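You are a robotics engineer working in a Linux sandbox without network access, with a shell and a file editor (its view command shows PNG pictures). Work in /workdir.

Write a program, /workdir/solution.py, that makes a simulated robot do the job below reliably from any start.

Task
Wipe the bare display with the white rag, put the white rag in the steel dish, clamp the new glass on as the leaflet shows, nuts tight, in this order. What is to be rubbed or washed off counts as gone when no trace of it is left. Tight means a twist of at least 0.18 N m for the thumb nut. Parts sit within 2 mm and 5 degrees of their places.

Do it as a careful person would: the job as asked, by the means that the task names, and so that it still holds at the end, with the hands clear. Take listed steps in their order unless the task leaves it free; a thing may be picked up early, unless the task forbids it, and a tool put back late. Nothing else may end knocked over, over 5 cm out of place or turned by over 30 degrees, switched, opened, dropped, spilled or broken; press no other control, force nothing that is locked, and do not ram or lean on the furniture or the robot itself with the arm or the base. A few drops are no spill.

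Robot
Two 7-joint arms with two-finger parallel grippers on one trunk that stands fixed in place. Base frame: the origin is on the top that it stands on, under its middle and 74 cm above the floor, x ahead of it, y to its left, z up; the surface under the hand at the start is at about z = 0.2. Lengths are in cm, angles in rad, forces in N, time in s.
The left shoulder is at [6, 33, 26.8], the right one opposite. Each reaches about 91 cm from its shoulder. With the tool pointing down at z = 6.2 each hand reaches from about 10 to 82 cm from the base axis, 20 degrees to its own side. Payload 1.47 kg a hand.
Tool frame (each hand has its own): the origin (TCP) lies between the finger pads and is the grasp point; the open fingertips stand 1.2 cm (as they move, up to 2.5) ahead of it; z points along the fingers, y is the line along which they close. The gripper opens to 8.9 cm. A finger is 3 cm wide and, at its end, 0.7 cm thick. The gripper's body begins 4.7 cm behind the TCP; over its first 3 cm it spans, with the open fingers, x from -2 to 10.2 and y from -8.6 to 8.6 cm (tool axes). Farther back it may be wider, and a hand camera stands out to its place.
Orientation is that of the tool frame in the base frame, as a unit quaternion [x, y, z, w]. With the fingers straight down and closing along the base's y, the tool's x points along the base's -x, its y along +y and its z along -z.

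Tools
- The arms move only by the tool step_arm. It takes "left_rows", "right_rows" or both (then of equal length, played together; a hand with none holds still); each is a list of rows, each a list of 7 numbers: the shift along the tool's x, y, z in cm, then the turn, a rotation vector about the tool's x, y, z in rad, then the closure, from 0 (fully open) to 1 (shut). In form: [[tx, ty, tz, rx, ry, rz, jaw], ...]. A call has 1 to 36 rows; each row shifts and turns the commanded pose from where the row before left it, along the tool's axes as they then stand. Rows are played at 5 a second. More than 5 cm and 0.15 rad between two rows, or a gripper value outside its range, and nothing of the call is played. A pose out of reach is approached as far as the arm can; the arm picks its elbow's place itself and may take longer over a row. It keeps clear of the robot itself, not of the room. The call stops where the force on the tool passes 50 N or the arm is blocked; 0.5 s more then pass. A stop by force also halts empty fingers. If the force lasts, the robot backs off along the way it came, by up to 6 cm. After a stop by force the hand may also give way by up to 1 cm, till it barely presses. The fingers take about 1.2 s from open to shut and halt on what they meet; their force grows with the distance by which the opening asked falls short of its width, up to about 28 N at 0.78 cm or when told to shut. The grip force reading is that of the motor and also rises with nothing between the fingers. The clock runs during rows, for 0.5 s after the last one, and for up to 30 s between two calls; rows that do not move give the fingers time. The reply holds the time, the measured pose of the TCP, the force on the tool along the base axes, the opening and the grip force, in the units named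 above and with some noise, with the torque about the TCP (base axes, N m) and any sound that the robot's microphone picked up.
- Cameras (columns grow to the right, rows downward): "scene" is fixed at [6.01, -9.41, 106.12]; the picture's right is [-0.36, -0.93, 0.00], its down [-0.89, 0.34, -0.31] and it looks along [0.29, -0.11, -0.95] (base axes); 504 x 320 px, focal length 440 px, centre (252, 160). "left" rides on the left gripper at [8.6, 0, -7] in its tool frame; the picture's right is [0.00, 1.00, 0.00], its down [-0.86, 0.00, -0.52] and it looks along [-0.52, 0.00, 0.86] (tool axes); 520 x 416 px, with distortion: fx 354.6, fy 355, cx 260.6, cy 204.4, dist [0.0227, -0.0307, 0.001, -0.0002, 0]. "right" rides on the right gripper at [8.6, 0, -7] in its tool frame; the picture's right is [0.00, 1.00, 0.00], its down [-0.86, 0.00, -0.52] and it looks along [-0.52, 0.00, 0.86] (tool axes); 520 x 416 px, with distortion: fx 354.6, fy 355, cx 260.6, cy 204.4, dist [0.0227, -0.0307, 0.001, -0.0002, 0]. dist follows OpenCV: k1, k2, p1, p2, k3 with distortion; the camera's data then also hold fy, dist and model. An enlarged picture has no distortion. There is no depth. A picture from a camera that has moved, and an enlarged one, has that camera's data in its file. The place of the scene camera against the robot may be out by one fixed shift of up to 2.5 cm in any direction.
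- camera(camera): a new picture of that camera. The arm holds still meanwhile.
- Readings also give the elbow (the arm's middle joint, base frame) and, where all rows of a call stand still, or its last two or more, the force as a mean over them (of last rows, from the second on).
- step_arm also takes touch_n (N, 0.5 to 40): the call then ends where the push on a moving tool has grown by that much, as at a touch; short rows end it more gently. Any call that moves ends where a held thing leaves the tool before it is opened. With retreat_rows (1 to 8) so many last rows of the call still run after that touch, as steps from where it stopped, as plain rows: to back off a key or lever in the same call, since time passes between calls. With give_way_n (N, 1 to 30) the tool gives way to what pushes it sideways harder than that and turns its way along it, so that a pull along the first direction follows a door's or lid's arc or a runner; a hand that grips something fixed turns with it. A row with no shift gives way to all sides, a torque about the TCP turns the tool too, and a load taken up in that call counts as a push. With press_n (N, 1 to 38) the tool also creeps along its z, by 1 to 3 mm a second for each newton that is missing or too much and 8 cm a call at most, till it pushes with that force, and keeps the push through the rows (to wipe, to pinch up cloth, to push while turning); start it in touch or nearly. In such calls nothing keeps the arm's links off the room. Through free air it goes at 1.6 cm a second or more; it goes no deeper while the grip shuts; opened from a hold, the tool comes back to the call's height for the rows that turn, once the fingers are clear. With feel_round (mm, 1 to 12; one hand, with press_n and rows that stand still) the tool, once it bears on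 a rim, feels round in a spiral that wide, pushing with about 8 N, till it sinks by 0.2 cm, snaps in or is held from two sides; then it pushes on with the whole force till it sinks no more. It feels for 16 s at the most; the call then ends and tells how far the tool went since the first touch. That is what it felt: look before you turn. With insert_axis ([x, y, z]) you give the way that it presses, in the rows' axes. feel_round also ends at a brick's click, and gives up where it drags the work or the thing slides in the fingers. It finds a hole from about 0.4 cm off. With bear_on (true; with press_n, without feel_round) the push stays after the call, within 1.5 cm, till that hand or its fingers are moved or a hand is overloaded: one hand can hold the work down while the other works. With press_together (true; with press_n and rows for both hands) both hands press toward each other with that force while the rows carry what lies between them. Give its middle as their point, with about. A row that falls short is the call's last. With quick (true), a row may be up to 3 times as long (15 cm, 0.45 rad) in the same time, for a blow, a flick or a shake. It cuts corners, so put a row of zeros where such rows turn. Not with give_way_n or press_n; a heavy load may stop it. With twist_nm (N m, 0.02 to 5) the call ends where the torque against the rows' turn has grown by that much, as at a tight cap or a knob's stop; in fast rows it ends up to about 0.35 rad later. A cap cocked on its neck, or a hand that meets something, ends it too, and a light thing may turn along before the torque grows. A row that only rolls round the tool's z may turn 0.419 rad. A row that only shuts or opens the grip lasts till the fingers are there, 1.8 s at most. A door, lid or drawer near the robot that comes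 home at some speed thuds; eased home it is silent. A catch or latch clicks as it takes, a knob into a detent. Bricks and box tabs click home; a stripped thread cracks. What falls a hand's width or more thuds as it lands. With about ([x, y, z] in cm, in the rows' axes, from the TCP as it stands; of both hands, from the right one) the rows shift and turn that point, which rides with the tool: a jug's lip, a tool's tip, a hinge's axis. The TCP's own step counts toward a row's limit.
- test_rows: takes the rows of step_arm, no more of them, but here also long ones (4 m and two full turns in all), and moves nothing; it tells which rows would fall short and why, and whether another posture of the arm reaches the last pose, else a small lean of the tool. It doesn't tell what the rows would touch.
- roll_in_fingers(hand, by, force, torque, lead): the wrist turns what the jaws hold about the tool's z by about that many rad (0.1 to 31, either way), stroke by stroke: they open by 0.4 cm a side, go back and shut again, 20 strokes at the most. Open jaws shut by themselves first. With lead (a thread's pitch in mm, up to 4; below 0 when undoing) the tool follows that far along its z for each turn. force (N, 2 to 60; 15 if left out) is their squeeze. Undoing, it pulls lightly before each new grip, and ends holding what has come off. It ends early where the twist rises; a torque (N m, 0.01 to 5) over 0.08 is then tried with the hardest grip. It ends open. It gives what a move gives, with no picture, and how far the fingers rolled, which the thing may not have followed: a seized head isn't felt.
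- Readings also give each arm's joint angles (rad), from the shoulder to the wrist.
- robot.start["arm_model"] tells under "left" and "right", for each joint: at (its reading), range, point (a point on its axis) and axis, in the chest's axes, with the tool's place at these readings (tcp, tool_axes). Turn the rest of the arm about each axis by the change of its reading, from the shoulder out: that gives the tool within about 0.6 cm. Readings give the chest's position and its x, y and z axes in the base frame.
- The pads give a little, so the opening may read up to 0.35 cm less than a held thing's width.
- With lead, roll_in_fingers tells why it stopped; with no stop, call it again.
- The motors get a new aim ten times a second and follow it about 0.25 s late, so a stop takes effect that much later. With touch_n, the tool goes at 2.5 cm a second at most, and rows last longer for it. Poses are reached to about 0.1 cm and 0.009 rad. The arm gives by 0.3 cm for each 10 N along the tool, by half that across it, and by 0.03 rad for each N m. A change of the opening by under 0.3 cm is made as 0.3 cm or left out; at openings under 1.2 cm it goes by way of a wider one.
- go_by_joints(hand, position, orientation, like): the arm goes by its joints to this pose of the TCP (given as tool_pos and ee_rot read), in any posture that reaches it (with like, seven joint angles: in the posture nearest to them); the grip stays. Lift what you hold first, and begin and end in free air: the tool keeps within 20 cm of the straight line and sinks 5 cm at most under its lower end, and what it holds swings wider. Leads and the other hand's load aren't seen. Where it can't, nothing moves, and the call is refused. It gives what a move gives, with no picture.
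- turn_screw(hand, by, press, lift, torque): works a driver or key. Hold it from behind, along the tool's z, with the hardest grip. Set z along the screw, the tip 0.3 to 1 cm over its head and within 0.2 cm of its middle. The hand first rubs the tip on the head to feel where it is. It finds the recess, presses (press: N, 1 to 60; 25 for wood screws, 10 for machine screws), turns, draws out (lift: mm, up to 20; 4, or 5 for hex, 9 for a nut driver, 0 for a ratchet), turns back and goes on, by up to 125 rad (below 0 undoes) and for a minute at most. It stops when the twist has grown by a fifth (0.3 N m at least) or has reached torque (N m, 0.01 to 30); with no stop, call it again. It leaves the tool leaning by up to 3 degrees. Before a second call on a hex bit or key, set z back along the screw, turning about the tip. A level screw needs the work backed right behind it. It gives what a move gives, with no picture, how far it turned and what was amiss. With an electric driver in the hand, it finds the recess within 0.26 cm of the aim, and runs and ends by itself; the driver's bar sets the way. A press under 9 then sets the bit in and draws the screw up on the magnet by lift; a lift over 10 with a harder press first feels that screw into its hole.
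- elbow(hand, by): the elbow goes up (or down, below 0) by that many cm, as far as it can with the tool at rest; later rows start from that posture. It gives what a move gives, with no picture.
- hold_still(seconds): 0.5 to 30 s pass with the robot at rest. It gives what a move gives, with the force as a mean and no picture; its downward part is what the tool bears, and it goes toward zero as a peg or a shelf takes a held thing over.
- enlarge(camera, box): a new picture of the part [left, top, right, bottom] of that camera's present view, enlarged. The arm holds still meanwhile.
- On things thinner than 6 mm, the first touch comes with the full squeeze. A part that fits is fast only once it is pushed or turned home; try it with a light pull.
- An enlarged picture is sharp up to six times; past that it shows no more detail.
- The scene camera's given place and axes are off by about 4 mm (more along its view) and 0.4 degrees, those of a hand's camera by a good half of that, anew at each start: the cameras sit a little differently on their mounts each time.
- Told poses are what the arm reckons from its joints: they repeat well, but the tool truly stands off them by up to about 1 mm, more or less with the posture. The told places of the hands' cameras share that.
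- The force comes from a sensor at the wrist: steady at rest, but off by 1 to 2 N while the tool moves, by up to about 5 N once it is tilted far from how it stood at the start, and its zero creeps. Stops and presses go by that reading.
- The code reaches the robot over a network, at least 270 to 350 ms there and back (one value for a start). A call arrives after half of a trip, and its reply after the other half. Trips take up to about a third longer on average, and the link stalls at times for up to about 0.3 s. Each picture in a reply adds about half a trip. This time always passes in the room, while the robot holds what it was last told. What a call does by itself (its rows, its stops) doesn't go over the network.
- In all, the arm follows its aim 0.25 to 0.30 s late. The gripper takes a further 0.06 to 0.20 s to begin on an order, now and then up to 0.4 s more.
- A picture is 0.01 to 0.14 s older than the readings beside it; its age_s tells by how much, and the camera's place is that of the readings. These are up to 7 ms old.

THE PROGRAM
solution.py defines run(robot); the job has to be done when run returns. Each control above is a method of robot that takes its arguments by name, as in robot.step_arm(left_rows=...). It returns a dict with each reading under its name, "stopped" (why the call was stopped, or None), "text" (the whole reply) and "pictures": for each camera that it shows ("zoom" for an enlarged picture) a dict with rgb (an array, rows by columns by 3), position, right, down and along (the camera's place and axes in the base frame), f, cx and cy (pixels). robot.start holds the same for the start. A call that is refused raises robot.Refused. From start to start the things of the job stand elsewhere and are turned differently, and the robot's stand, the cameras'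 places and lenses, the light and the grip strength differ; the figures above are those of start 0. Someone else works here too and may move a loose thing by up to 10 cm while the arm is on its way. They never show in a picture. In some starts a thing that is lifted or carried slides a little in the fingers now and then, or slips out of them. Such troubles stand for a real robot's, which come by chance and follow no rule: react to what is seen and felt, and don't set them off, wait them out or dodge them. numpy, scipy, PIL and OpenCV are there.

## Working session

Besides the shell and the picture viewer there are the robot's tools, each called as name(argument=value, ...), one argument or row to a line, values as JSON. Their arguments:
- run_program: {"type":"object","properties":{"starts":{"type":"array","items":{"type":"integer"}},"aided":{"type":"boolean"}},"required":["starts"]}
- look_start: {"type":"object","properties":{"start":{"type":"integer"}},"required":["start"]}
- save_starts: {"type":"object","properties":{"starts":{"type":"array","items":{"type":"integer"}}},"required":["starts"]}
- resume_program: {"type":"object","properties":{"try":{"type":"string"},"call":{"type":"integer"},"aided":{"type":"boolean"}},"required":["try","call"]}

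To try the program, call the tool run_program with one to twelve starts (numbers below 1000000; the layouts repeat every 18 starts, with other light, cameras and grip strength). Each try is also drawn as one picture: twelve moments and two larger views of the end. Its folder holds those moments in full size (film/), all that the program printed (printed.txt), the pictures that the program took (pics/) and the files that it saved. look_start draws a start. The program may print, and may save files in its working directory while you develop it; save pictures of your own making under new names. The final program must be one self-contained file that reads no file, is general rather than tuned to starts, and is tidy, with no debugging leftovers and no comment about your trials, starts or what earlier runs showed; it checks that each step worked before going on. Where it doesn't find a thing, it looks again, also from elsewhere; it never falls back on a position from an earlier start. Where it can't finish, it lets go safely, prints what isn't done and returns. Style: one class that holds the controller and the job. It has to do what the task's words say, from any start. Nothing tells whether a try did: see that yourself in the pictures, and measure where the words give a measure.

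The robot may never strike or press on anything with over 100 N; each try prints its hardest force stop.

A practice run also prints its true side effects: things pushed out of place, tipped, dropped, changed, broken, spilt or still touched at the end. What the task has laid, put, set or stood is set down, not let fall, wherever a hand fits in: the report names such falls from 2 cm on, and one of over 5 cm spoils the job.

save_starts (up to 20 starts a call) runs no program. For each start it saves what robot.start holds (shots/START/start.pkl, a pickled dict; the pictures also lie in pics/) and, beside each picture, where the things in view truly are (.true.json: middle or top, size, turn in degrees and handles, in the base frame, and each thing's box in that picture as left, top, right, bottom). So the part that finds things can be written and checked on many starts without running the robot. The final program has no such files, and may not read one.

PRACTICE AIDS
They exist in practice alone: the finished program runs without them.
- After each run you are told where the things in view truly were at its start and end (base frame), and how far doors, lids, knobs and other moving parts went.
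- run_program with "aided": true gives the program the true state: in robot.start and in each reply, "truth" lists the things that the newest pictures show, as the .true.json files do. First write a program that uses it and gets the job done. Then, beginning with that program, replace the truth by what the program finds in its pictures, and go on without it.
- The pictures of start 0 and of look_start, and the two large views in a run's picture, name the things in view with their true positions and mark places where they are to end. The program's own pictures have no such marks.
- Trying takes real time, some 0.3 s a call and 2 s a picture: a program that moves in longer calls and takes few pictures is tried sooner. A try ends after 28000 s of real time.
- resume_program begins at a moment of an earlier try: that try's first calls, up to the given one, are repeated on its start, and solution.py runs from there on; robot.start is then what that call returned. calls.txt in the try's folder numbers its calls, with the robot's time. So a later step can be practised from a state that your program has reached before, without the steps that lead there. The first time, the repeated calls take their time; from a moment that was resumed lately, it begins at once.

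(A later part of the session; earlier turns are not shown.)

```bash
cd /workdir && cat src/e_plan.py src/f_handle.py src/g_job.py
```

```text
    # ------------------------------------------------------------------ planning grasps

    def obstacles(self, but):
        """Outline and top of everything that is known to lie on the bench, except one thing."""
        jig = self.jig["right"]
        solids = [(thing.pose, thing.kind.outline, thing.pose[2, 3] + thing.kind.size[2])
                  for thing in self.things if thing is not but]
        solids += [(jig, slab(23.0, 11.0), JIG_TOP), (jig @ level(GUIDE_ALONG, 0, 0, np.pi), FORK, GUIDE.entry),
                   (self.rest, slab(20.0, 7.8), 1.0)]
        solids += [(jig, disc(0.8, x, sides=8), STUD.tip) for x in (-STUD.along, STUD.along)]
        return [(apply(flat(pose), np.c_[outline, np.zeros(len(outline))])[:, :2], top)
                for pose, outline, top in solids]

    @staticmethod
    def finger_room(obstacles, pose, opening, held):
        """The least gap between the obstacles and fingers that close at this pose; they thicken upward."""
        room, tip = 2.0, pose[2, 3] - fingertip(held)
        for outline, top in obstacles:
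            if top > tip - 0.05:
                across = np.linspace(max(held / 2, opening / 2 - 0.7) + 0.2, opening / 2 + 0.7 + 0.3 * (top - tip), 3)
                fingers = [(x, side * y, 0) for x in np.linspace(-1.5, 1.5, 5) for y in across for side in (-1, 1)]
                room = min(room, distance_to(outline, apply(pose, fingers)[:, :2]).min())
        return room

    @staticmethod
    def lying(thing):
        """A thing's level pose on what bears it."""
        usual = abs(thing.pose[2, 3] - thing.kind.rests) < 0.45
        return at_height(flat(thing.pose), thing.kind.rests if usual else max(thing.pose[2, 3], MAT))

    def best_goal(self, arm, load, goals):
        """Of the goals, the one at which the arm has the most room with its load, and that room."""
        rooms = [min(self.room_at(arm, goal @ inverse(load.in_hand), load.kind.held + 1.0, load), 4.0)
                 for goal in goals]
        best = int(np.argmax([room - 0.3 * (rank // 2) for rank, room in enumerate(rooms)]))
        return best, rooms[best]

    def plan(self, thing, goals):
        """The best way to take a thing up so that it can be put at one of the goals; None if there is none."""
        kind, base, obstacles = thing.kind, self.lying(thing), self.obstacles(thing)
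        plans = []
        for arm in ARMS:
            hand, style = arm
            effort = 0.3 * (apart(self.tool(hand), level(*PARKING[hand, self.style(hand)])) < 2)
            effort += 1.0 * (style != self.style(hand))
            for rank, offset in enumerate(kind.offsets):
                square = pointing_down(offset, 0, kind.bite + fingertip(kind.held), 0.0)
                at_goal = {}
                for turn in (0.0, np.pi) if kind.period else np.arange(24) * np.pi / 12:
                    grasp = level(0, 0, 0, turn) @ square
                    load = Record(kind=kind, in_hand=inverse(grasp if kind.period else square))
                    key = turn if kind.period else 0.0
                    if key not in at_goal:
                        at_goal[key] = self.best_goal(arm, load, goals)[1]
                    if at_goal[key] <= 0:
                        continue
                    pose = base @ grasp
                    bumps = sum(np.abs(pose - bump)[:2, [0, 3]].max() < 0.5 for bump in thing.bumps)
                    for narrow, play in enumerate((1.4, 0.7)):
                        opening = min(kind.size[1] + play, FULL_OPENING)
                        room = min(self.room_at(arm, pose, opening), at_goal[key], 2.0)
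                        if room <= 0:
                            continue
                        gap = min(self.finger_room(obstacles, pose, opening, kind.held), 0.8)
                        roll = abs(self.posture(*arm, pose)[6] - self.joints(hand)[6])
                        merit = room / 2 + 4 * gap - effort - 0.1 * roll - 0.8 * min(rank, 1) - 0.5 * abs(offset)
                        plans.append(Record(arm=arm, grasp=grasp, in_hand=load.in_hand, pose=pose, opening=opening,
                                            merit=merit - 1.0 * narrow - 4.0 * bumps))
        return max(plans, key=lambda plan: plan.merit, default=None)

    def free_spots(self, thing, near):
        """Level poses on the bare mat with room for a thing and the fingers, the nearest first."""
        x, y = np.meshgrid(np.arange(BENCH[0], BENCH[2], 2.0), np.arange(BENCH[1], BENCH[3], 2.0))
        places = np.c_[x.ravel(), y.ravel()]
        places = places[np.argsort(np.linalg.norm(places - near[:2, 3], axis=1))]
        length, width = thing.kind.size[:2]
        headings = np.arange(4) * np.pi / 4 if thing.kind.period else np.zeros(1)
        spine = np.linspace(-1, 1, 7)[:, None] * max(length - width, 0) / 2
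        ways = np.c_[np.cos(headings), np.sin(headings)]
        points = places[:, None, None] + spine * ways[:, None]
        room = -distance_to(self.mat, points)
        for outline, _ in self.obstacles(thing):
            room = np.minimum(room, distance_to(outline, points))
        fits = (room.min(2) > width / 2 + 1.2) & (room[..., 3] > width / 2 + 2.4)
        return [level(*places[place], MAT, headings[turn]) for place, turn in np.argwhere(fits)]

    # ------------------------------------------------------------------ handling

    def fetch(self, thing, goals):
        """Get a thing into a hand that can take it to one of the goals; returns that arm."""
        for _ in range(8):
            arm = next(((hand, self.style(hand)) for hand in HANDS if self.load[hand] is thing), None)
            if arm is not None:
                if self.best_goal(arm, thing, goals)[1] > 0:
                    return arm
                self.put_aside(arm, goals)
            plan = self.plan(thing, goals) or self.plan_relay(thing, goals)
            self.park("left" if plan.arm[0] == "right" else "right")
            self.rise(plan.arm[0])
            self.grip(plan.arm[0], plan.opening)
            self.go(plan.arm, at_height(plan.pose, HOVER))
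            if self.still_there(thing, self.look(plan.arm[0])):
                self.take(thing, plan)
        raise RuntimeError(f"the {thing.kind.name} could not be taken up")

    def handy_spots(self, thing, goals):
        """Free spots from which the thing could be taken to one of the goals."""
        for spot in self.free_spots(thing, self.jig["right"] @ level(0, -6, 0))[:150]:
            before, thing.pose = thing.pose, spot
            handy = self.plan(thing, goals) is not None
            thing.pose = before
            if handy:
                yield spot

    def plan_relay(self, thing, goals):
        """A way to take a thing to where another arm, or another grasp, can go on with it."""
        for spot in self.handy_spots(thing, goals):
            plan = self.plan(thing, self.turned(thing.kind, spot))
            if plan is not None:
                return plan
        raise RuntimeError(f"the {thing.kind.name} is out of reach")

    @staticmethod
    def turned(kind, pose):
        """The pose and its turned forms that take the same room."""
        turns = (0, 4) if kind.period else (0, 4, 2, 6, 1, 3, 5, 7)
        return [pose @ level(0, 0, 0, turn * np.pi / 4) for turn in turns]

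    def take(self, thing, plan):
        """Grip a thing that lies under the hand and lift it."""
        hand, kind = plan.arm[0], thing.kind
        base = self.lying(thing)
        pose = base @ level(0, 0, 0, 0 if kind.period else heading_of(plan.pose) - heading_of(base @ plan.grasp))
        pose = pose @ plan.grasp
        swing = fingertip(kind.held) - fingertip(plan.opening)
        thin = kind.size[2] < 0.6 and base[2, 3] < 0.6
        self.slide(hand, at_height(pose, HOVER - 0.5))
        touched = (self.lower(hand, pose[2, 3] + kind.size[2] + 0.8, step=0.5)
                   or self.lower(hand, pose[2, 3] - (swing + 0.6 if thin else 0.0)))
        if touched:
            pose = lifted(self.aim[hand], swing + 0.1)
            if pose[2, 3] > plan.pose[2, 3] + 0.3:
                thing.bumps.append(plan.pose)
                raise RuntimeError(f"the fingers met something at the {kind.name}")
            self.slide(hand, pose)
        elif thin:
            self.slide(hand, pose)
        width = self.grip(hand, 0.0 if kind.soft else kind.held - 0.6)
        if not -0.4 < width - kind.held < (2.0 if kind.soft else 0.3):
            self.grip(hand, plan.opening)
            raise RuntimeError(f"the fingers did not close on the {kind.name}")
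        thing.in_hand, self.load[hand] = plan.in_hand, thing
        self.rise(hand)
        if not kind.soft:
            self.check_hold(hand)

    def check_hold(self, hand):
        """See how the load sits in the fingers; returns its pose. One that hangs askew is a mishap."""
        thing, view = self.load[hand], self.look(hand)
        seen = held_pose(view, thing.kind, view.tool @ thing.in_hand)
        if seen.support < 0.45:
            raise RuntimeError(f"the {thing.kind.name} does not sit well in the fingers")
        upright = view.tool @ inverse(flat(view.tool) @ frame(turn=(np.pi, 0, 0)))
        lean = tilt_of(inverse(view.tool) @ seen.pose)
        if lean < min(0.04, 0.25 / thing.kind.size[0]):
            seen.pose = frame(seen.pose[:3, 3], turn_of(upright @ flat(seen.pose)))
        thing.in_hand = inverse(view.tool) @ seen.pose
        if lean > 0.1:
            raise RuntimeError(f"the {thing.kind.name} hangs askew in the fingers")
        return seen.pose

    def release(self, hand, opening=None):
        """Open the fingers, note where the load stays, and draw the hand up."""
        thing, self.load[hand] = self.load[hand], None
        thing.pose = flat(self.tool(hand) @ thing.in_hand)
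        self.grip(hand, min(opening or thing.kind.size[1] + 1.0, FULL_OPENING))
        self.rise(hand)

    def set_down(self, hand):
        """Lower the load till it is borne, and let go."""
        thing = self.load[hand]
        ground = self.aim[hand][2, 3] - (self.aim[hand] @ thing.in_hand)[2, 3]
        if not self.lower(hand, ground + 3.0, step=0.4):
            self.lower(hand, min(ground, fingertip(self.width(hand))) - 0.4)
        self.release(hand)
        thing.pose = at_height(thing.pose, max(MAT, thing.pose[2, 3] - (0.0 if thing.pose[2, 3] > 1.0 else 1.0)))

    def put_aside(self, arm, goals=None):
        """Set the load down on a free spot, if goals are given on one from which it can be taken there."""
        hand, thing = arm[0], self.load[arm[0]]
        upright = Record(kind=thing.kind, in_hand=frame(turn=(np.pi, 0, 0)) @ flat(frame(turn=(np.pi, 0, 0)) @ thing.in_hand))
        for spot in self.handy_spots(thing, goals) if goals else self.free_spots(thing, self.tool(hand))[:150]:
            spots = self.turned(thing.kind, spot)
            best, room = self.best_goal(arm, upright, spots)
            if room > 0.5 and self.travel(arm, at_height(spots[best] @ inverse(upright.in_hand), HOVER)):
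                break
        self.set_down(hand)

    def insert(self, arm, goal):
        """Lower the load into its place on the jig, feeling for the way in if it bears on a rim."""
        hand, thing = arm[0], self.load[arm[0]]
        kind = thing.kind

        def seated():
            return (self.tool(hand) @ thing.in_hand)[2, 3] < kind.seat + np.clip((kind.entry - kind.seat) / 2, 0.25, 0.4)

        self.go(arm, at_height(goal @ inverse(thing.in_hand), HOVER))
        above = at_height(goal, kind.entry + 0.5)
        for _ in range(3):
            self.slide(hand, above @ inverse(thing.in_hand), step=0.5, touch_n=5)
            for _ in range(3):
                pose = self.check_hold(hand)
                self.slide(hand, above @ inverse(pose) @ self.aim[hand], step=0.5, touch_n=5)
                if np.linalg.norm(pose[:3, 3] - above[:3, 3]) < 0.5:
                    break
            self.lower(hand, self.aim[hand][2, 3] - (above[2, 3] - kind.seat) - 0.5)
            if not seated():
                still = self.rows(hand, self.aim[hand], self.aim[hand], 1.0) * 3
                self.call("step_arm", **{hand + "_rows": still}, press_n=8, feel_round=3)
                self.aim[hand] = self.tool(hand)
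            if seated():
                return
            self.slide(hand, lifted(self.aim[hand], above[2, 3] - (self.tool(hand) @ thing.in_hand)[2, 3]))
        raise RuntimeError(f"the {kind.name} does not go into its place")

    def sits_at(self, thing, hand, goal):
        """Whether a picture from where the hand is shows the thing in its place."""
        kind = thing.kind
        seen = fit([self.look(hand)], kind, goal, (0.3, 0.3, 0.2, 0.03, 0.03, 0.03))
        off = inverse(goal) @ seen.pose
        if seen.support < 0.5:
            return False
        thing.pose = seen.pose
        return np.hypot(*off[:2, 3]) < 0.25 and abs(off[2, 3]) < 0.35 and tilt_of(off) * kind.size[0] < 0.45

    # ------------------------------------------------------------------ the job

    def over_face(self, arm, display, aside):
        """With the rag in the hand, go to where the camera sees the display's whole face."""
        poses = [at_height(self.lying(display), 21.0) @ pointing_down(0, 0, 0, turn) @ frame((-1.0, aside, 0))
                 for turn in (0.0, np.pi)]
        self.go(arm, max(poses, key=lambda pose: min(self.room_at(arm, pose, 1.0), 3.0)
                         - 0.2 * abs(wrap(heading_of(pose) - heading_of(self.aim[arm[0]])))))

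    def inspect_face(self, display):
        """Take the rag to the display and look at its face from two sides; returns the arm and the face."""
        for _ in range(5):
            arm = self.fetch(self.all_of(RAG)[0], self.turned(DISPLAY, lifted(self.lying(display), DISPLAY.size[2])))
            self.over_face(arm, display, 3.5)
            first, before = self.look(arm[0]), display.pose
            self.over_face(arm, display, -3.5)
            second = self.look(arm[0])
            if self.still_there(display, second) and refound(first, DISPLAY, before).support > 0.5:
                return arm, face_of([first, second], display.pose)
        raise RuntimeError("the display could not be seen well")

    def wipe_display(self):
        """Wipe till no trace of the smear shows, and then once more."""
        display = self.all_of(DISPLAY)[0]
        arm, face = self.inspect_face(display)
        self.smear = face if self.smear is None else self.smear
        clean = 0
        for count in range(6):
            self.rub(arm, lifted(self.lying(display), DISPLAY.size[2]), count % 2)
            arm, face = self.inspect_face(display)
            clean = clean + 1 if smear_left(self.smear, face) < 0.12 else 0
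            if clean == 2:
                return
        print("A trace may be left on the display.")

    def rub(self, arm, face, reverse):
        """One round of zigzag strokes over the face, from its middle to either end."""
        hand, bare = arm[0], face[2, 3] + fingertip(self.width(arm[0]))
        poses = [at_height(face, HOVER) @ pointing_down(0, 0, 0, np.pi * turn) for turn in (reverse, 1 - reverse)]
        self.go(arm, max(poses, key=lambda pose: min(self.room_at(arm, at_height(pose, bare), 1.0), 4.0)))
        if not self.lower(hand, bare + 0.3, step=0.3, force=2.5):
            raise RuntimeError("too little of the rag stands out of the fingers")
        stops = [(0.0, 0.0)]
        for end in (1, -1):
            stops += [(end * along, across) for along in (1.6, 3.2, 3.2) for across in (1.7, -1.7)] + [(0.0, 0.0)]
        rows = [row for a, b in zip(stops, stops[1:]) for row in self.rows(hand, level(*a, 0), level(*b, 0), 0.9)]
        for first in range(0, len(rows), 24):
            stopped = self.call("step_arm", **{hand + "_rows": rows[first:first + 24]}, press_n=4)["stopped"]
            self.aim[hand] = self.tool(hand)
            if stopped or self.tool(hand)[2, 3] < bare - 0.1:
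                raise RuntimeError("the rag did not glide over the display")
        self.rise(hand)

    def stow_rag(self):
        """Lay the rag into the dish, the fingers opening along it."""
        rag, dish = self.all_of(RAG)[0], self.all_of(DISH)[0]
        for _ in range(5):
            floors = self.turned(DISH, self.lying(dish) @ level(0, 0, 0.4, np.pi / 2))
            arm = self.fetch(rag, floors)
            hand, best = arm[0], self.best_goal(arm, rag, floors)[0]
            self.go(arm, at_height(floors[best] @ inverse(rag.in_hand), 18.0) @ frame((-1.5, 0, 0)))
            if self.still_there(dish, self.look(hand)):
                break
        else:
            raise RuntimeError("the dish could not be seen well")
        self.go(arm, pointing_down(*dish.pose[:2, 3], HOVER, heading_of(self.aim[hand])))
        self.lower(hand, floors[0][2, 3] + fingertip(self.width(hand)) + 0.3, step=0.3, force=2.5)
        self.release(hand, 6.0)
        self.slide(hand, lifted(self.aim[hand], 4.0))
        view = self.look(hand)
        if not self.spot(rag, [view], 8.0):
            self.search(rag)
        self.still_there(dish, view)
        if np.any(np.abs(inverse(dish.pose) @ rag.pose)[:2, 3] > (3.0, 2.5)):
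            raise RuntimeError("the rag does not lie in the dish")

    def place_on_jig(self, thing, along, turns):
        """Put a part into its place. A nut stays in the fingers; returns the arm."""
        def goals(hand):
            return [self.jig[hand] @ level(along, 0, thing.kind.seat, turn) for turn in turns]

        arm = self.fetch(thing, goals("right"))
        goal = goals(arm[0])[self.best_goal(arm, thing, goals(arm[0]))[0]]
        self.insert(arm, goal)
        self.release(arm[0])
        if not self.sits_at(thing, arm[0], goal):
            raise RuntimeError(f"the {thing.kind.name} does not sit in its place")
        thing.pose = goal

    def turn_nut(self, nut, along, turns=None):
        """Run a nut down its stud by so many turns or, without a number, till it is tight."""
        options = [(self.room_at(arm, pose, 4.0), arm, pose) for arm in ARMS for turn in np.arange(8) * np.pi / 4
                   for pose in [self.jig[arm[0]] @ pointing_down(along, 0, HOVER, turn)]]
        _, arm, pose = max(options, key=lambda option: min(option[0], 6.0) - 0.5 * ARMS.index(option[1]))
        hand = arm[0]
        self.park("left" if hand == "right" else "right")
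        self.rise(hand)
        self.grip(hand, NUT.held + 1.2)
        self.go(arm, pose)
        if self.lower(hand, nut.pose[2, 3] + NUT.bite + fingertip(NUT.held), step=0.3):
            raise RuntimeError("the fingers met something at the nut")
        left, tight = 2 * np.pi * (turns or 9), False
        while left > 0.5 and not tight:
            reply = self.call("roll_in_fingers", hand=hand, by=min(left, 31.0), lead=STUD.pitch_mm,
                              torque=TIGHT_NUT.torque)
            self.aim[hand], self.opening[hand] = self.tool(hand), self.width(hand)
            tight = "torque" in (reply["stopped"] or "")
            if reply["stopped"] and not tight:
                raise RuntimeError(f"the nut could not be turned: {reply['stopped']}")
            left -= max(abs(reply["fingers rolled"]), 1.0)
            nut.pose = at_height(nut.pose, max(TIGHT_NUT.seat, nut.pose[2, 3] - abs(reply["fingers rolled"]) / 20 / np.pi))
        self.rise(hand)
        self.look(hand)
        if turns is None and not tight:
            raise RuntimeError("the nut does not come tight")

    def recover(self):
        """After a mishap: set down what the hands hold and draw them up."""
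        for hand in HANDS:
            self.rise(hand)
            if self.load[hand] is not None:
                self.put_aside((hand, self.style(hand)))

    def persist(self, step, *arguments):
        """Do a step, starting it afresh after a mishap. Returns whether it got done."""
        for attempt in range(6):
            try:
                if attempt:
                    self.recover()
                step(*arguments)
                return True
            except (RuntimeError, self.robot.Refused) as mishap:
                print(f"Mishap: {mishap}.")
        return False

    def steps(self):
        """The job, as (what is to be done, method, arguments)."""
        yield "finding the things", self.survey
        for arm in ARMS[:2]:
            yield "measuring the jig", self.measure_jig, arm
        yield "wiping the display", self.wipe_display
        yield "putting the rag into the dish", self.stow_rag
        either_way, any_way = (0.0, np.pi), np.pi / 4 * np.array([0, 4, 2, 6, 1, 3, 5, 7])
        for kind, along, turns in ((GUIDE, -GUIDE_ALONG, [0.0]), (DISPLAY, 0, [np.pi]), (GLASS, 0, either_way),
                                   (PAD, 0, either_way), (PLATE, 0, either_way)):
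            yield f"placing the {kind.name}", self.place_on_jig, self.all_of(kind)[0], along, turns
        studs = (-STUD.along, STUD.along)
        for kind in (WASHER, NUT):
            pair = sorted(self.all_of(kind), key=lambda thing: (inverse(self.jig["right"]) @ thing.pose)[0, 3])
            for thing, along in zip(pair, studs):
                yield f"placing a {kind.name}", self.place_on_jig, thing, along, any_way
        yield "running the first nut down", self.turn_nut, pair[0], studs[0], 5
        for side in (1, 0, 1):
            yield "tightening the nuts", self.turn_nut, pair[side], studs[side]

    def run(self):
        undone = next((what for what, *step in self.steps() if not self.persist(*step)), None)
        self.persist(self.recover)
        for hand in HANDS:
            self.persist(self.park, hand)
        print("The job is done." if undone is None else f"Not done: {undone}, and all that follows.")


def run(robot):
    Job(robot).run()
```

```bash
cd /workdir && cat dev/harness.py dev/off.py dev/ed.py dev/w3.py dev/w1.py; ls runs | tail -20
```

```text
import sys,pickle,time,os; sys.path.insert(0,os.path.dirname(os.path.abspath(__file__)))
from job import *
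import job as J
np.set_printoptions(precision=2,suppress=True,linewidth=200)
NAMES={'rag':'white rag','dish':'steel dish','end guide':'end guide','display':'bare display','glass':'cover glass','pad':'silicone pad','pressure plate':'pressure plate','washer':'nylon washer','nut':'thumb nut'}
def P(T): return '(%.2f %.2f %.2f %.1f° t%.1f)'%(*T[:3,3],np.degrees(heading_of(T)),np.degrees(tilt_of(T)))
class Dev(Job):
    count=0; tag='v'; skip=()
    def __init__(s,robot):
        s.truth={}; s.t0=time.time(); s.seen=[]
        super().__init__(robot); s.note(robot.start)
    def note(s,r):
        s.seen=r.get('truth') or []
        for t in s.seen:
            c=t.get('centre') or t.get('top'); s.truth[(t['name'],)+tuple(np.round(np.array(c[:2])/4))]=t
    def true(s,kind,pose):
        c=[t for t in s.seen if t['name']==NAMES.get(kind.name) and 'centre' in t]
        if not c: return ''
        t=min(c,key=lambda t:np.hypot(*(np.array(t['centre'][:2])-pose[:2,3])))
        return 'TRUE %s %s y%s t%s'%(t['centre'][:2],t.get('foot_top_z'),t.get('yaw'),t.get('tilt'))
    def say(s,*a): print('[%6.1f|%5.0f]'%(s.state['time'],time.time()-s.t0),*a)
    def call(s,control,**a):
        try: r=super().call(control,**a)
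        except s.robot.Refused as e:
            s.say('   REFUSED',control,str(e)[:200],{k:np.round(v,2).tolist() for k,v in a.items() if k in('position','like')}); raise
        except RuntimeError:
            s.say('   LOST in',control,s.state['stopped'],[s.state[h+'_tool_pos'] for h in HANDS],[s.width(h) for h in HANDS]); raise
        if control=='go_by_joints':
            d=np.abs(s.joints(a['hand'])-a['like']).max()
            if d>0.25: s.say('   posture off',d.round(2),np.array(a['like']),s.joints(a['hand']))
        if control=='roll_in_fingers': s.say('   roll',a['hand'],a['by'],r.get('fingers rolled'),r.get('strokes'),r['stopped'],P(s.tool(a['hand'])))
        elif r['stopped'] and not('touch_n' in a and 'as much as was asked' in r['stopped']): s.say('   STOPPED',control,r['stopped'][:200])
        if 'feel_round' in a: s.say('   FELT',{k:v for k,v in r.items() if not k.startswith(('left','right','chest','text','pict','time','stopped','truth'))})
        return r
    def look(s,hand):
        v=super().look(hand); s.count+=1
        d={k:getattr(v,k) for k in('hand','tool','opening','told','focal','centre','lens','arms')}
        d.update(rgb=v.rgb.astype(np.uint8),truth=list(s.truth.values()),now=s.seen,time=s.state['time'],mount=s.mount[hand],leaflet=s.leaflet,jig=s.jig.get(hand),aim=s.aim[hand],cast=v.cast)
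        d['load']=None if s.load[hand] is None else (s.load[hand].kind.name,s.load[hand].in_hand)
        pickle.dump(d,open(f'v{s.count:03d}_{s.tag}_{sys._getframe(1).f_code.co_name}.pkl','wb'))
        return v
    def persist(s,step,*a):
        k=[x.kind.name.split()[-1] for x in a if hasattr(x,'kind')]
        s.tag=k[0] if k else step.__name__.split('_')[-1]
        if step.__name__ in s.skip: return True
        s.say('==',step.__name__,*k); ok=super().persist(step,*a)
        if step.__name__=='measure_jig': h=a[0][0]; s.say('  jig',P(s.jig[h]),s.mount[h][:3,3],np.degrees(turn_of(s.mount[h])))
        if step.__name__=='survey': s.say('  leaflet',s.leaflet is not None and P(s.leaflet))
        return ok
    def spot(s,thing,views,reach=None,*a,**k):
        SEEN.clear(); ok=super().spot(thing,views,reach,*a,**k)
        s.say('  spot',s.count,thing.kind.name,reach,ok,P(thing.pose) if thing.pose is not None else None,' '.join('%.2f+%.2f/%.2f'%(x.score,x.support,x.seen) for x in SEEN[:2]),[round(x.area) for x in SEEN if hasattr(x,'area')] or '',s.true(thing.kind,thing.pose) if ok and reach else ''); SEEN.clear()
        return ok
    def take(s,thing,plan):
        s.say('  take',plan.arm,P(plan.pose),'open %.1f merit %.2f'%(plan.opening,plan.merit)); super().take(thing,plan)
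    def grip(s,hand,o):
        w=super().grip(hand,o)
        if w>o+0.15 or sys._getframe(1).f_code.co_name=='take': s.say('  grip',w,s.state[hand+'_grasp_force'],P(s.tool(hand)),s.state[hand+'_wrist_force'])
        return w
    def lower(s,hand,z,*a,**k):
        t=super().lower(hand,z,*a,**k); L=s.load[hand]
        if t or L: s.say('  lower to %.2f'%z,'touch' if t else 'free','%.2f'%s.tool(hand)[2,3],'part %.2f'%(s.tool(hand)@L.in_hand)[2,3] if L else '')
        return t
    def check_hold(s,hand):
        L=s.load[hand]; before=L.in_hand
        try: return super().check_hold(hand)
        finally:
            f=HELD[-1]; s.say('  hold',s.count,P(inverse(before)@inverse(s.tool(hand))@f.raw),'%.2f/%.2f'%(f.support,f.seen),'at',P(f.raw),s.true(L.kind,f.raw))
    def sits_at(s,thing,hand,goal):
        ok=super().sits_at(thing,hand,goal); f=FITS[-1]
        s.say('  sits',s.count,ok,P(inverse(goal)@f.pose),'%.2f/%.2f'%(f.support,f.seen),s.true(thing.kind,goal)); return ok
    def inspect_face(s,d):
        arm,face=super().inspect_face(d); np.save(f'face{s.count:03d}.npy',face)
        if s.smear is not None: s.say('  smear %.3f'%smear_left(s.smear,face))
        return arm,face
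    def put_aside(s,arm,goals=None):
        t=s.load[arm[0]]; super().put_aside(arm,goals); s.say('  aside',P(t.pose))
SEEN=[];HELD=[];FITS=[]
def _wrap():
    a,b,c=J.sightings,J.held_pose,J.fit
    def sightings(*x,**k): r=a(*x,**k); SEEN.extend(r); SEEN.sort(key=lambda s:-s.score-s.support); return r
    def held_pose(*x,**k): r=b(*x,**k); r.raw=r.pose; HELD.append(r); return r
    def fit(*x,**k): r=c(*x,**k); FITS[:]=[r]; return r
    J.sightings,J.held_pose,J.fit=sightings,held_pose,fit
class Spy:
    def __init__(s,r): s.r=r; s.job=None
    def __getattr__(s,n):
        a=getattr(s.r,n)
        if n in('camera','enlarge'):
            def f(**k):
                r=a(**k); s.job.note(r); return r
            return f
        return a
class Tee:
    def __init__(s): s.f=open('log.txt','w',buffering=1); s.o=sys.stdout; s.on=False
    def write(s,t):
        s.f.write(t)
        if t.startswith(('Mishap','Not done','The job')): s.o.write(t+'\n')
    def flush(s): pass
def make(robot,cls=Dev):
    sys.stdout=Tee(); _wrap()
    sp=Spy(robot); j=cls(sp); sp.job=j; return j
def load(f):
    d=pickle.load(open(f,'rb')); d['rgb']=d['rgb'].astype(np.float32); return Record(**d)
from harness import *
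import glob,os
START=pickle.load(open('/workdir/shots/0/start.pkl','rb'))
class Fake:
    start=START
    class Refused(Exception): pass
KINDS={k.name:k for k in (BED,RAG,DISH,GUIDE,DISPLAY,GLASS,PAD,PLATE,WASHER,NUT)}
def offjob():
    return Job(Fake())
def dload(j,f):
    v=load(f)
    if not hasattr(v,'arms'):
        v.arms={h:(pointing_down(0,-200,0,0) if h=='right' else pointing_down(0,200,0,0),np.array([j.links[h].points[0]]+[(0,300,0)]*6,float)) for h in HANDS}
    if hasattr(v,'mount'): j.mount[v.hand]=v.mount; j.leaflet=v.leaflet; j.cast[v.hand]=v.cast
    j.load[v.hand]=Record(kind=KINDS.get(v.load[0],PAD),in_hand=v.load[1]) if v.load else None
    v.file=f
    return j.develop(v)
def truths(v,kind,now=False):
    if kind is BED:
        r=[t for t in v.truth if t['name']=='white rag'][0]['centre']; return [level(round(r[0]-10.9),round(r[1]+6.4),1.4,np.pi/2)]
    return [level(*t['centre'][:2],np.mean(t.get('foot_top_z',[.2,2.1]))-kind.size[2]/2,np.radians(t.get('yaw',0))+(np.pi if kind is GUIDE else 0)) for t in (v.now if now else v.truth) if t['name']==NAMES[kind.name]]
def draw(v,kind,pose,im=None,sc=1):
    if im is None: im=cv2.resize(np.ascontiguousarray(np.clip(v.rgb*1.3,0,255)[...,::-1]).astype(np.uint8),None,fx=sc,fy=sc,interpolation=cv2.INTER_CUBIC)
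    e=find_edges(v,kind,pose,0.05)
    for p,w,o,s in zip(project(v,apply(pose,e.points)),e.weight,e.offset,e.seen):
        cv2.circle(im,tuple(np.round(((p+.5)*sc-.5)*8).astype(int)),8,(0,255,0) if w>0.15 and abs(o)<1.2 else (0,0,255) if s else (255,0,255),-1,cv2.LINE_AA,3)
    return im
def grid(ims,cols,f='/workdir/dev/m.png'):
    ims=list(ims)
    while len(ims)%cols: ims.append(ims[0]*0)
    cv2.imwrite(f,np.vstack([np.hstack(ims[i:i+cols]) for i in range(0,len(ims),cols)]))
RUNS=sorted(glob.glob('/workdir/runs/01[78]_*'))
def sub(path,*pairs):
    p='/workdir/'+path; s=open(p).read()
    for a,b in zip(pairs[::2],pairs[1::2]):
        assert s.count(a)==1,(path,s.count(a),a[:80])
        s=s.replace(a,b)
    open(p,'w').write(s)
def between(path,start,end,new):
    p='/workdir/'+path; s=open(p).read(); i=s.index(start); k=s.index(end,i) if end else len(s)
    open(p,'w').write(s[:i]+new+s[k:])
from off import *
for r in RUNS:
    j=offjob(); V=[dload(j,f) for f in sorted(glob.glob(r+'/v*survey.pkl'))]
    L=[t for t in V[-1].truth if t['name']=='leaflet'][0]; j.leaflet=level(*L['centre'][:2],0,np.radians(L['yaw']))@frame((0,-9.65,0)); V=[j.develop(v) for v in V]
    T=truths(V[-1],RAG)[0]; H=[dload(j,f) for f in glob.glob(r+'/v*_rag.pkl')]
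    print(r[-8:],[' '.join(['%.1f %.2f+%.2f/%.2f a%.0f'%(apart(s.pose,T),s.score,s.support,s.seen,s.area) for s in S]) for S in (sightings(V,RAG),sightings(H,RAG,at_height(T,.2),1) if H else [])])
for n in (0,1,7,12):
    r='/workdir/runs/021_start%d'%n; j=offjob()
    v=dload(j,sorted(glob.glob(r+'/v*_stow_rag.pkl'))[0]); D=truths(v,DISH)[0]
    print([(P(inverse(D)@s.pose),'%.2f+%.2f/%.2f a%.0f'%(s.score,s.support,s.seen,s.area)) for s in sightings([v],RAG,at_height(D,.5),8)],['%.2f+%.2f'%(s.score,s.support) for s in sightings([v],DISH,at_height(D,.2),1,1,False)])
    V=[v for v in (dload(j,f) for f in sorted(glob.glob(r+'/v*_display_still_there.pkl'))) if v.load][-3:]; T=at_height(truths(V[0],DISPLAY)[0],1.3)
    F=[face_of([v],T) for v in V]; print('  smear',[round(smear_left(F[0],f),3) for f in F],['%.2f %s'%(x.support,P(inverse(T)@x.pose)) for x in (refound(v,DISPLAY,T@level(.3,-.3,0,.02)) for v in V)])
from off import *
def face(v,pose):
    x,y=np.meshgrid(np.arange(-6.2,6.2,.05),np.arange(-2.85,2.85,.05))
    return sample(v.rgb,project(v,apply(pose,np.stack([x,y,np.full_like(x,.3)],-1))))
j=offjob(); ims=[]; dish=[]
for r in sys.argv[1:]:
    F=sorted(glob.glob(r+'/v*_display_still_there.pkl')); row=[]
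    V=[v for v in (dload(j,f) for f in F) if v.load][-3:]
    for v in V:
        T=truths(v,DISPLAY)[0]; p=sightings([v],DISPLAY,at_height(T,1.3),0.5,any_turn=False)[0].pose
        row.append(np.clip(face(v,p)[...,::-1]*4,0,255).astype(np.uint8))
    ims+=row
    f=sorted(glob.glob(r+'/v*_stow_rag.pkl'))[0]; dish.append(cv2.resize(load(f).rgb[...,::-1],(372,298)).astype(np.uint8))
A=np.vstack([np.hstack(ims[i:i+3]) for i in range(0,len(ims),3)]); A=cv2.resize(A,None,fx=2,fy=2)
cv2.imwrite('/workdir/dev/m.png',np.vstack([A,np.hstack(dish[:4])[:,:A.shape[1]]]))
017_start13
017_start7
018_start0
018_start1
018_start12
018_start14
018_start15
018_start17
018_start2
018_start5
018_start6
018_start8
019_start0
019_start2
019_start5
020_start0
021_start0
021_start1
021_start12
021_start7
```

```bash
cd /workdir && cut -c1-210 runs/021_start12/log.txt | grep -v "^.\{14\}  spot [1-4] " | head -220
```

```text
[   0.0|    0] == survey
[  31.0|   42]   spot 4 jig None True (27.80 -14.87 1.39 89.9° t0.2) 0.83+1.00/1.00 
[  31.0|   42]   spot 4 dish None True (41.33 -9.78 0.13 89.9° t0.1) 0.86+0.60/1.00 
[  31.0|   43]   spot 4 rag None True (38.72 -21.39 0.19 -0.1° t0.1) 0.62+0.27/1.00 
[  31.0|   50]   spot 4 display None True (24.18 1.88 1.19 16.5° t0.4) 0.76+0.99/1.00 
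[  31.0|   52]   spot 4 glass None True (21.02 12.45 1.22 16.6° t0.6) 0.77+1.00/1.00 
[  31.0|   55]   spot 4 end guide None True (47.16 -45.91 0.19 -130.8° t0.4) 0.87+0.95/1.00 
[  31.0|   57]   spot 4 pad None True (35.48 -36.03 0.13 67.1° t0.9) 0.82+1.00/1.00 0.49+0.53/1.00 
[  31.0|   61]   spot 4 pressure plate None True (24.58 -41.05 0.09 93.8° t0.8) 0.80+0.98/1.00 
[  31.0|   61]   spot 4 washer None True (45.37 -21.48 0.18 0.0° t0.0) 0.85+0.90/1.00 0.70+0.90/1.00 
[  31.0|   61]   spot 4 washer None True (39.27 -26.22 0.19 0.0° t0.0) 0.85+0.90/1.00 0.70+0.90/1.00 0.45+0.23/1.00 
[  31.0|   62]   spot 4 nut None True (44.92 1.09 0.21 0.0° t0.0) 0.85+0.73/1.00 
[  31.0|   62]   spot 4 nut None True (19.40 -18.61 0.20 -0.0° t0.0) 0.85+0.73/1.00 0.85+0.56/1.00 
[  31.0|   62]   leaflet (53.75 -10.75 0.00 -79.0° t0.0)
[  31.0|   62] == measure_jig
[  54.0|   89]   jig (27.94 -14.85 0.00 89.4° t0.0) [ 0.21  0.   -0.26] [-0.13  0.23 -0.05]
[  54.0|   89] == measure_jig
[  74.8|  118]   jig (27.94 -15.03 0.00 89.8° t0.0) [-0.03  0.12 -0.01] [-0.   -0.05 -0.  ]
[  74.8|  118] == wipe_display
[  79.0|  124]   spot 13 rag 1.0 True (38.73 -20.70 0.20 0.1° t0.1) 0.97+1.00/1.00 0.97+1.00/1.00 0.95+1.00/1.00 TRUE [38.9, -21.3] None yNone tNone
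[  79.0|  124]   take ('left', 'upright') (38.72 -21.39 3.28 -75.1° t0.0) open 6.8 merit 4.19
[  89.8|  144]   grip 1.01 26.8 (38.74 -20.70 3.40 -75.2° t0.1)
[  94.4|  175]   spot 14 display 1.0 False (24.18 1.88 1.19 16.5° t0.4) 0.22+0.46/0.82 
[  94.4|  177]   spot 14 display 12.0 False (24.18 1.88 1.19 16.5° t0.4) 0.22+0.63/0.65 0.20+0.40/0.81 
[  99.8|  212]   spot 15 display 14.0 True (24.29 1.82 1.25 16.4° t1.4) 0.80+0.98/1.00 0.80+0.82/1.00 TRUE [24.4, 1.8] [1.3, 1.6] y17.0 t0
[ 105.3|  244]   spot 16 display 1.0 True (24.33 1.79 1.23 16.5° t0.1) 0.21+0.94/0.91 TRUE [24.4, 1.8] [1.3, 1.6] y17.0 t0
[ 115.3|  294]   lower to 4.38 touch 4.86 part 1.78
[ 132.6|  400]   spot 17 display 1.0 True (24.33 1.74 1.22 16.3° t0.4) 0.65+0.99/0.82 TRUE [24.4, 1.8] [1.3, 1.6] y17.0 t0
[ 139.5|  433]   lower to 4.37 touch 4.81 part 1.73
[ 156.9|  549]   spot 18 display 1.0 True (24.33 1.72 1.22 16.4° t0.3) 0.64+0.99/0.82 TRUE [24.4, 1.8] [1.3, 1.6] y17.0 t0
[ 156.9|  549] == stow_rag
[ 162.8|  581]   spot 19 dish 1.0 True (41.52 -9.78 -0.00 89.9° t0.1) 0.73+0.89/0.88 TRUE [41.5, -9.8] [0.2, 2.4] y-90.0 t0
[ 170.2|  613]   lower to 3.37 touch 3.86 part 0.78
[ 173.5|  626] == place_on_jig guide
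[ 183.2|  636]   spot 21 end guide 1.0 True (47.09 -45.60 0.26 -130.9° t0.1) 0.88+0.91/1.00 TRUE [47.1, -45.8] [0.2, 1.4] y50.0 t0
[ 183.2|  636]   take ('right', 'folded') (47.16 -45.91 2.39 49.2° t0.0) open 8.2 merit 3.90
[ 192.8|  645]   grip 6.79 21.5 (47.13 -45.60 2.40 49.0° t0.1)
[ 194.6|  650]   hold 22 (0.10 -0.01 0.06 -0.2° t0.3) 0.89/1.00 at (47.03 -45.68 7.65 -131.1° t0.3) TRUE [47.1, -45.8] [7.6, 8.8] y50.0 t0
[ 203.9|  671]   hold 23 (0.21 -0.07 0.00 -0.0° t0.3) 0.89/1.00 at (27.91 -21.19 3.05 89.3° t0.2) TRUE [27.9, -21.3] [3.0, 4.2] y-90.0 t0
[ 208.6|  679]   lower to 3.08 touch 3.59 part 1.46
[ 211.5|  684]   sits 24 True (-0.01 -0.05 0.01 0.0° t0.7) 0.94/1.00 TRUE [28.0, -21.5] [1.4, 2.6] y-90.0 t0
[ 211.5|  684] == place_on_jig display
[ 217.1|  691]   spot 25 display 1.0 True (24.39 1.85 1.23 16.0° t0.4) 0.67+0.84/1.00 TRUE [24.4, 1.8] [1.3, 1.6] y17.0 t0
[ 217.1|  691]   take ('right', 'folded') (24.33 1.72 3.32 -163.6° t0.0) open 6.4 merit 2.89
[ 226.0|  700]   grip 5.67 17.1 (24.34 1.88 3.35 -164.1° t0.1)
[ 227.7|  704]   hold 26 (0.11 -0.04 0.01 -0.3° t0.3) 0.97/1.00 at (24.47 1.85 7.82 15.6° t0.2) TRUE [24.5, 1.9] [7.8, 8.1] y16.0 t0
[ 233.7|  714]   hold 27 (-0.21 0.08 0.02 -0.1° t0.2) 0.92/1.00 at (28.02 -14.67 3.11 -90.6° t0.4) TRUE [28.0, -14.8] [3.0, 3.4] y-90.0 t0
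[ 237.3|  719]   lower to 3.30 touch 4.56 part 2.58
[ 255.6|  751]    FELT {'the right tool went since the first touch': [-0.05, -0.14, -0.24]}
[ 259.2|  757]   sits 28 True (0.11 -0.04 -0.03 -0.2° t0.5) 0.83/1.00 TRUE [27.9, -15.1] [1.8, 2.1] y-90.0 t0
[ 259.2|  757] == place_on_jig glass
[ 271.5|  771]   spot 29 glass 1.0 True (21.20 12.35 1.26 16.5° t0.2) 0.97+1.00/1.00 0.38+0.29/1.00 0.37+0.24/1.00 TRUE [21.3, 12.3] [1.3, 1.5] y17.0 t0
[ 271.5|  771]   take ('left', 'upright') (21.02 12.45 3.36 -163.4° t0.0) open 7.1 merit 3.76
[ 280.1|  779]   grip 5.71 18.9 (21.19 12.33 3.36 -163.2° t0.3)
[ 281.9|  784]   hold 30 (0.01 -0.06 0.01 0.2° t0.1) 0.92/1.00 at (21.19 12.33 7.78 17.0° t0.2) TRUE [21.2, 12.4] [7.8, 7.9] y17.0 t0
[ 287.9|  794]   hold 31 (0.04 0.15 -0.03 0.2° t0.2) 0.99/1.00 at (27.79 -14.97 3.00 89.7° t0.2) TRUE [27.9, -15.0] [3.0, 3.2] y90.0 t0
[ 291.8|  799]   lower to 3.74 touch 4.18 part 2.11
[ 294.8|  805]   sits 32 True (0.00 -0.02 -0.01 0.2° t0.1) 0.99/1.00 TRUE [28.0, -15.0] [2.1, 2.3] y90.0 t0
[ 294.8|  805] == place_on_jig pad
[ 302.4|  814]   spot 33 pad 1.0 True (35.61 -35.80 0.27 66.8° t0.5) 0.98+1.00/1.00 0.60+0.53/1.00 TRUE [35.6, -36.0] [0.2, 0.9] y-113.0 t0
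[ 302.4|  814]   take ('right', 'folded') (35.48 -36.03 2.52 67.1° t0.0) open 6.9 merit 3.87
[ 312.7|  824]   grip 5.35 15.2 (35.62 -35.79 2.56 66.6° t0.3)
[ 314.5|  828]   hold 34 (-0.11 -0.01 -0.13 -0.1° t0.6) 0.88/1.00 at (35.54 -35.93 7.34 66.6° t0.7) TRUE [35.6, -36.1] [7.5, 8.2] y-113.0 t0
[ 319.9|  838]   hold 35 (-0.03 -0.03 -0.01 0.4° t0.8) 0.87/1.00 at (27.96 -14.90 3.12 89.8° t1.1) TRUE [28.0, -14.9] [3.2, 4.0] y-90.0 t0
[ 323.9|  843]   lower to 4.24 touch 4.61 part 2.14
[ 326.8|  848]   sits 36 True (0.01 -0.01 -0.02 -0.3° t0.8) 0.91/1.00 TRUE [28.0, -14.9] [2.2, 3.0] y-90.0 t0
[ 326.8|  848] == place_on_jig plate
[ 331.3|  853]   spot 37 pressure plate 1.0 True (24.71 -40.93 0.19 93.8° t0.4) 0.78+0.95/0.91 TRUE [24.7, -41.1] [0.2, 1.0] y-86.0 t0
[ 331.3|  853]   take ('right', 'folded') (24.42 -38.65 2.61 93.8° t0.0) open 6.4 merit 2.89
[ 340.9|  863]   grip 5.0 22.2 (24.56 -38.52 2.70 93.7° t0.2)
[ 342.6|  868]   hold 38 (-0.05 -0.04 -0.12 -0.2° t0.4) 0.95/0.58 at (24.75 -40.95 7.39 93.5° t0.4) TRUE [24.8, -41.2] [7.4, 8.2] y-86.0 t0
[ 347.2|  875]   hold 39 (-0.01 -0.03 0.02 0.1° t0.5) 0.89/0.66 at (27.93 -14.84 6.22 89.3° t0.4) TRUE [28.0, -14.9] [6.2, 7.1] y-90.0 t0
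[ 353.8|  884]   lower to 4.91 touch 5.46 part 2.95
[ 356.5|  889]   sits 40 True (-0.05 0.04 0.02 0.0° t0.1) 0.66/0.92 TRUE [28.0, -15.0] [2.9, 3.7] y-90.0 t0
[ 356.5|  889] == place_on_jig washer
[ 362.4|  897]   spot 41 washer 1.0 True (39.28 -26.03 0.20 -0.0° t0.0) 0.96+0.81/1.00 0.00+0.00/0.90 0.00+0.00/1.00 TRUE [39.3, -26.1] [0.2, 0.7] y-143.0 t0
[ 362.4|  897]   take ('right', 'folded') (39.27 -26.22 2.77 60.0° t0.0) open 3.4 merit 4.20
[ 369.7|  904]   lower to 2.12 touch 2.69 
[ 373.0|  908]   grip 1.85 13.7 (39.30 -26.01 2.83 59.9° t0.3)
[ 374.6|  913]   hold 42 (-0.02 -0.03 -0.01 0.0° t0.8) 0.85/1.00 at (39.29 -26.07 7.21 60.0° t0.8) TRUE [39.3, -26.1] [7.2, 7.7] y-143.0 t0
[ 379.0|  921]   hold 43 (-0.07 0.01 0.01 0.0° t0.3) 0.83/1.00 at (27.85 -24.49 6.23 89.2° t0.5) TRUE [27.9, -24.6] [6.2, 6.7] y-114.0 t0
[ 384.7|  929]   lower to 5.76 touch 6.31 part 3.73
[ 387.4|  934]   sits 44 True (0.09 -0.05 0.11 0.0° t0.4) 0.90/1.00 TRUE [27.9, -24.6] [3.7, 4.2] y-112.0 t0
[ 387.4|  934] == place_on_jig washer
[ 393.0|  942]   spot 45 washer 1.0 True (45.34 -21.24 0.21 -0.0° t0.1) 0.98+0.81/1.00 0.00+0.00/1.00 0.00+0.00/1.00 TRUE [45.4, -21.3] [0.2, 0.7] y80.0 t0
[ 393.0|  942]   take ('right', 'folded') (45.37 -21.48 2.77 105.0° t0.0) open 3.4 merit 4.19
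[ 400.5|  949]   lower to 2.12 touch 2.70 
[ 403.8|  953]   grip 1.93 16.5 (45.36 -21.28 2.86 105.0° t0.3)
[ 405.6|  957]   hold 46 (0.02 -0.08 -0.05 -0.0° t0.1) 0.90/1.00 at (45.36 -21.22 7.16 105.0° t0.3) TRUE [45.4, -21.3] [7.1, 7.6] y88.0 t0
[ 409.8|  964]   hold 47 (0.04 0.04 0.03 0.0° t0.7) 0.79/1.00 at (28.00 -5.21 6.26 89.4° t1.0) TRUE [28.0, -5.3] [6.2, 6.7] y73.0 t0
[ 413.4|  968]   lower to 5.76 touch 8.43 part 5.84
[ 428.3| 1015]    STOPPED step_arm stopped in row 3 (right hand): it sank and bears again, or is held from two sides; the commanded pose is now the measured one
[ 428.3| 1015]    FELT {'the right tool went since the first touch': [-0.14, -0.05, -0.18]}
[ 431.7| 1025]   sits 48 True (-0.03 0.14 0.14 0.0° t0.3) 0.85/1.00 TRUE [27.9, -5.4] [3.7, 4.2] y68.0 t0
[ 431.7| 1025] == place_on_jig nut
[ 437.9| 1033]   spot 49 nut 1.0 True (19.05 -18.65 0.23 -0.0° t0.2) 0.97+0.62/1.00 0.05+0.08/1.00 TRUE [19.3, -18.8] [-0.1, 1.7] y79.0 t8
[ 437.9| 1033]   take ('right', 'folded') (19.40 -18.61 2.97 180.0° t0.0) open 4.2 merit 4.02
[ 447.5| 1043]   grip 2.73 16.4 (19.06 -18.62 3.00 179.9° t0.1)
[ 449.1| 1047]   hold 50 (-0.26 -0.03 -0.07 0.0° t5.5) 0.90/1.00 at (19.28 -18.62 7.00 179.9° t5.6) TRUE [19.2, -18.7] [6.7, 8.6] y77.0 t8
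[ 453.5| 1055]   hold 51 (0.06 -0.01 -0.06 -0.0° t2.9) 0.96/1.00 at (27.85 -24.41 6.15 89.4° t2.9) TRUE [27.9, -24.4] [6.1, 7.7] y-13.0 t3
Mishap: the nut hangs askew in the fingers.
[ 461.0| 1066]   lower to 5.91 free 5.93 part 3.02
[ 465.2| 1072]   lower to 2.08 touch 3.17 part 0.26
[ 468.4| 1076]   aside (27.94 -31.96 0.20 0.0° t0.0)
[ 472.2| 1082]   spot 52 nut 1.0 True (28.08 -31.88 0.23 -0.0° t0.2) 0.97+0.92/1.00 0.04+0.08/1.00 TRUE [28.1, -32.1] [0.2, 1.6] y-105.0 t0
[ 472.2| 1082]   take ('right', 'folded') (27.94 -31.96 2.97 0.0° t0.0) open 4.2 merit 4.19
[ 481.9| 1092]   grip 2.59 13.5 (28.06 -31.88 2.96 -0.0° t0.2)
[ 483.6| 1097]   hold 53 (-0.19 0.08 -0.07 0.0° t1.1) 0.92/1.00 at (27.89 -31.76 6.99 -0.0° t1.2) TRUE [28.1, -31.9] [7.1, 8.5] y-112.0 t0
[ 488.0| 1106]   hold 54 (-0.01 -0.07 -0.02 0.0° t1.0) 0.92/1.00 at (27.93 -24.46 6.16 89.2° t1.0) TRUE [28.0, -24.4] [6.3, 7.7] y-23.0 t0
[ 492.0| 1112]   lower to 7.18 touch 8.53 part 5.67
[ 496.8| 1121]    STOPPED step_arm stopped in row 3 (right hand): it sank and bears again, or is held from two sides; the commanded pose is now the measured one
[ 496.8| 1121]    FELT {'the right tool went since the first touch': [0.1, -0.21, -1.04]}
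[ 499.6| 1125]   sits 55 True (-0.06 -0.13 -0.00 -0.0° t0.2) 0.90/1.00 TRUE [28.0, -24.6] [4.8, 6.2] y-22.0 t0
[ 499.6| 1125] == place_on_jig nut
[ 506.6| 1134]   spot 56 nut 1.0 True (45.08 1.06 0.22 0.0° t0.1) 0.96+0.96/1.00 0.05+0.10/1.00 TRUE [45.1, 1.0] [0.2, 1.6] y-46.0 t0
[ 506.6| 1134]   take ('right', 'folded') (44.92 1.09 2.97 135.0° t0.0) open 4.2 merit 4.20
[ 516.3| 1143]   grip 2.8 21.3 (45.08 1.03 2.99 135.0° t0.3)
[ 518.0| 1148]   hold 57 (-0.14 -0.06 -0.05 -0.0° t0.7) 0.95/0.79 at (45.23 0.95 6.99 135.0° t0.6) TRUE [45.1, 1.0] [7.0, 8.5] y-46.0 t0
[ 522.1| 1155]   hold 58 (0.05 0.03 0.01 0.0° t1.5) 0.98/1.00 at (28.01 -5.26 6.26 89.5° t1.3) TRUE [28.1, -5.1] [6.3, 7.8] y-91.0 t0
[ 525.7| 1160]   lower to 7.07 touch 8.53 part 5.71
[ 531.0| 1169]    STOPPED step_arm stopped in row 3 (right hand): it sank and bears again, or is held from two sides; the commanded pose is now the measured one
[ 531.0| 1169]    FELT {'the right tool went since the first touch': [-0.12, -0.31, -1.08]}
[ 533.9| 1174]   sits 59 True (-0.10 0.06 0.08 -0.0° t0.2) 0.90/1.00 TRUE [28.0, -5.4] [4.8, 6.2] y-92.0 t0
[ 533.9| 1174] == turn_nut nut
[ 604.7| 1272]    roll right 31.0 17.802 7 None (27.95 -24.58 7.31 -31.7° t0.1)
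[ 666.2| 1366]    roll right 13.613926535897932 13.614 6 None (27.91 -24.56 7.12 87.6° t0.2)
[ 667.5| 1369] == turn_nut nut
[ 737.5| 1454]    roll right 31.0 16.93 6 None (27.96 -5.42 7.27 18.8° t1.2)
[ 799.5| 1541]    roll right 31.0 15.882 6 None (27.90 -5.44 6.99 7.8° t1.5)
[ 853.9| 1633]    roll right 23.73666776461628 6.859 6 the twist at the wrist rose to the torque asked for (27.98 -5.46 6.80 168.4° t1.1)
[ 855.3| 1637] == turn_nut nut
[ 902.3| 1717]    roll right 31.0 3.979 6 the twist at the wrist rose to the torque asked for (27.97 -24.58 7.12 40.7° t0.5)
[ 903.5| 1720] == turn_nut nut
[ 924.0| 1749]    roll right 31.0 0.175 2 the twist at the wrist rose to the torque asked for (27.98 -5.23 7.05 77.9° t0.2)
[ 925.3| 1752] == recover
[ 925.3| 1752] == park
[ 925.3| 1752] == park
The job is done.
```

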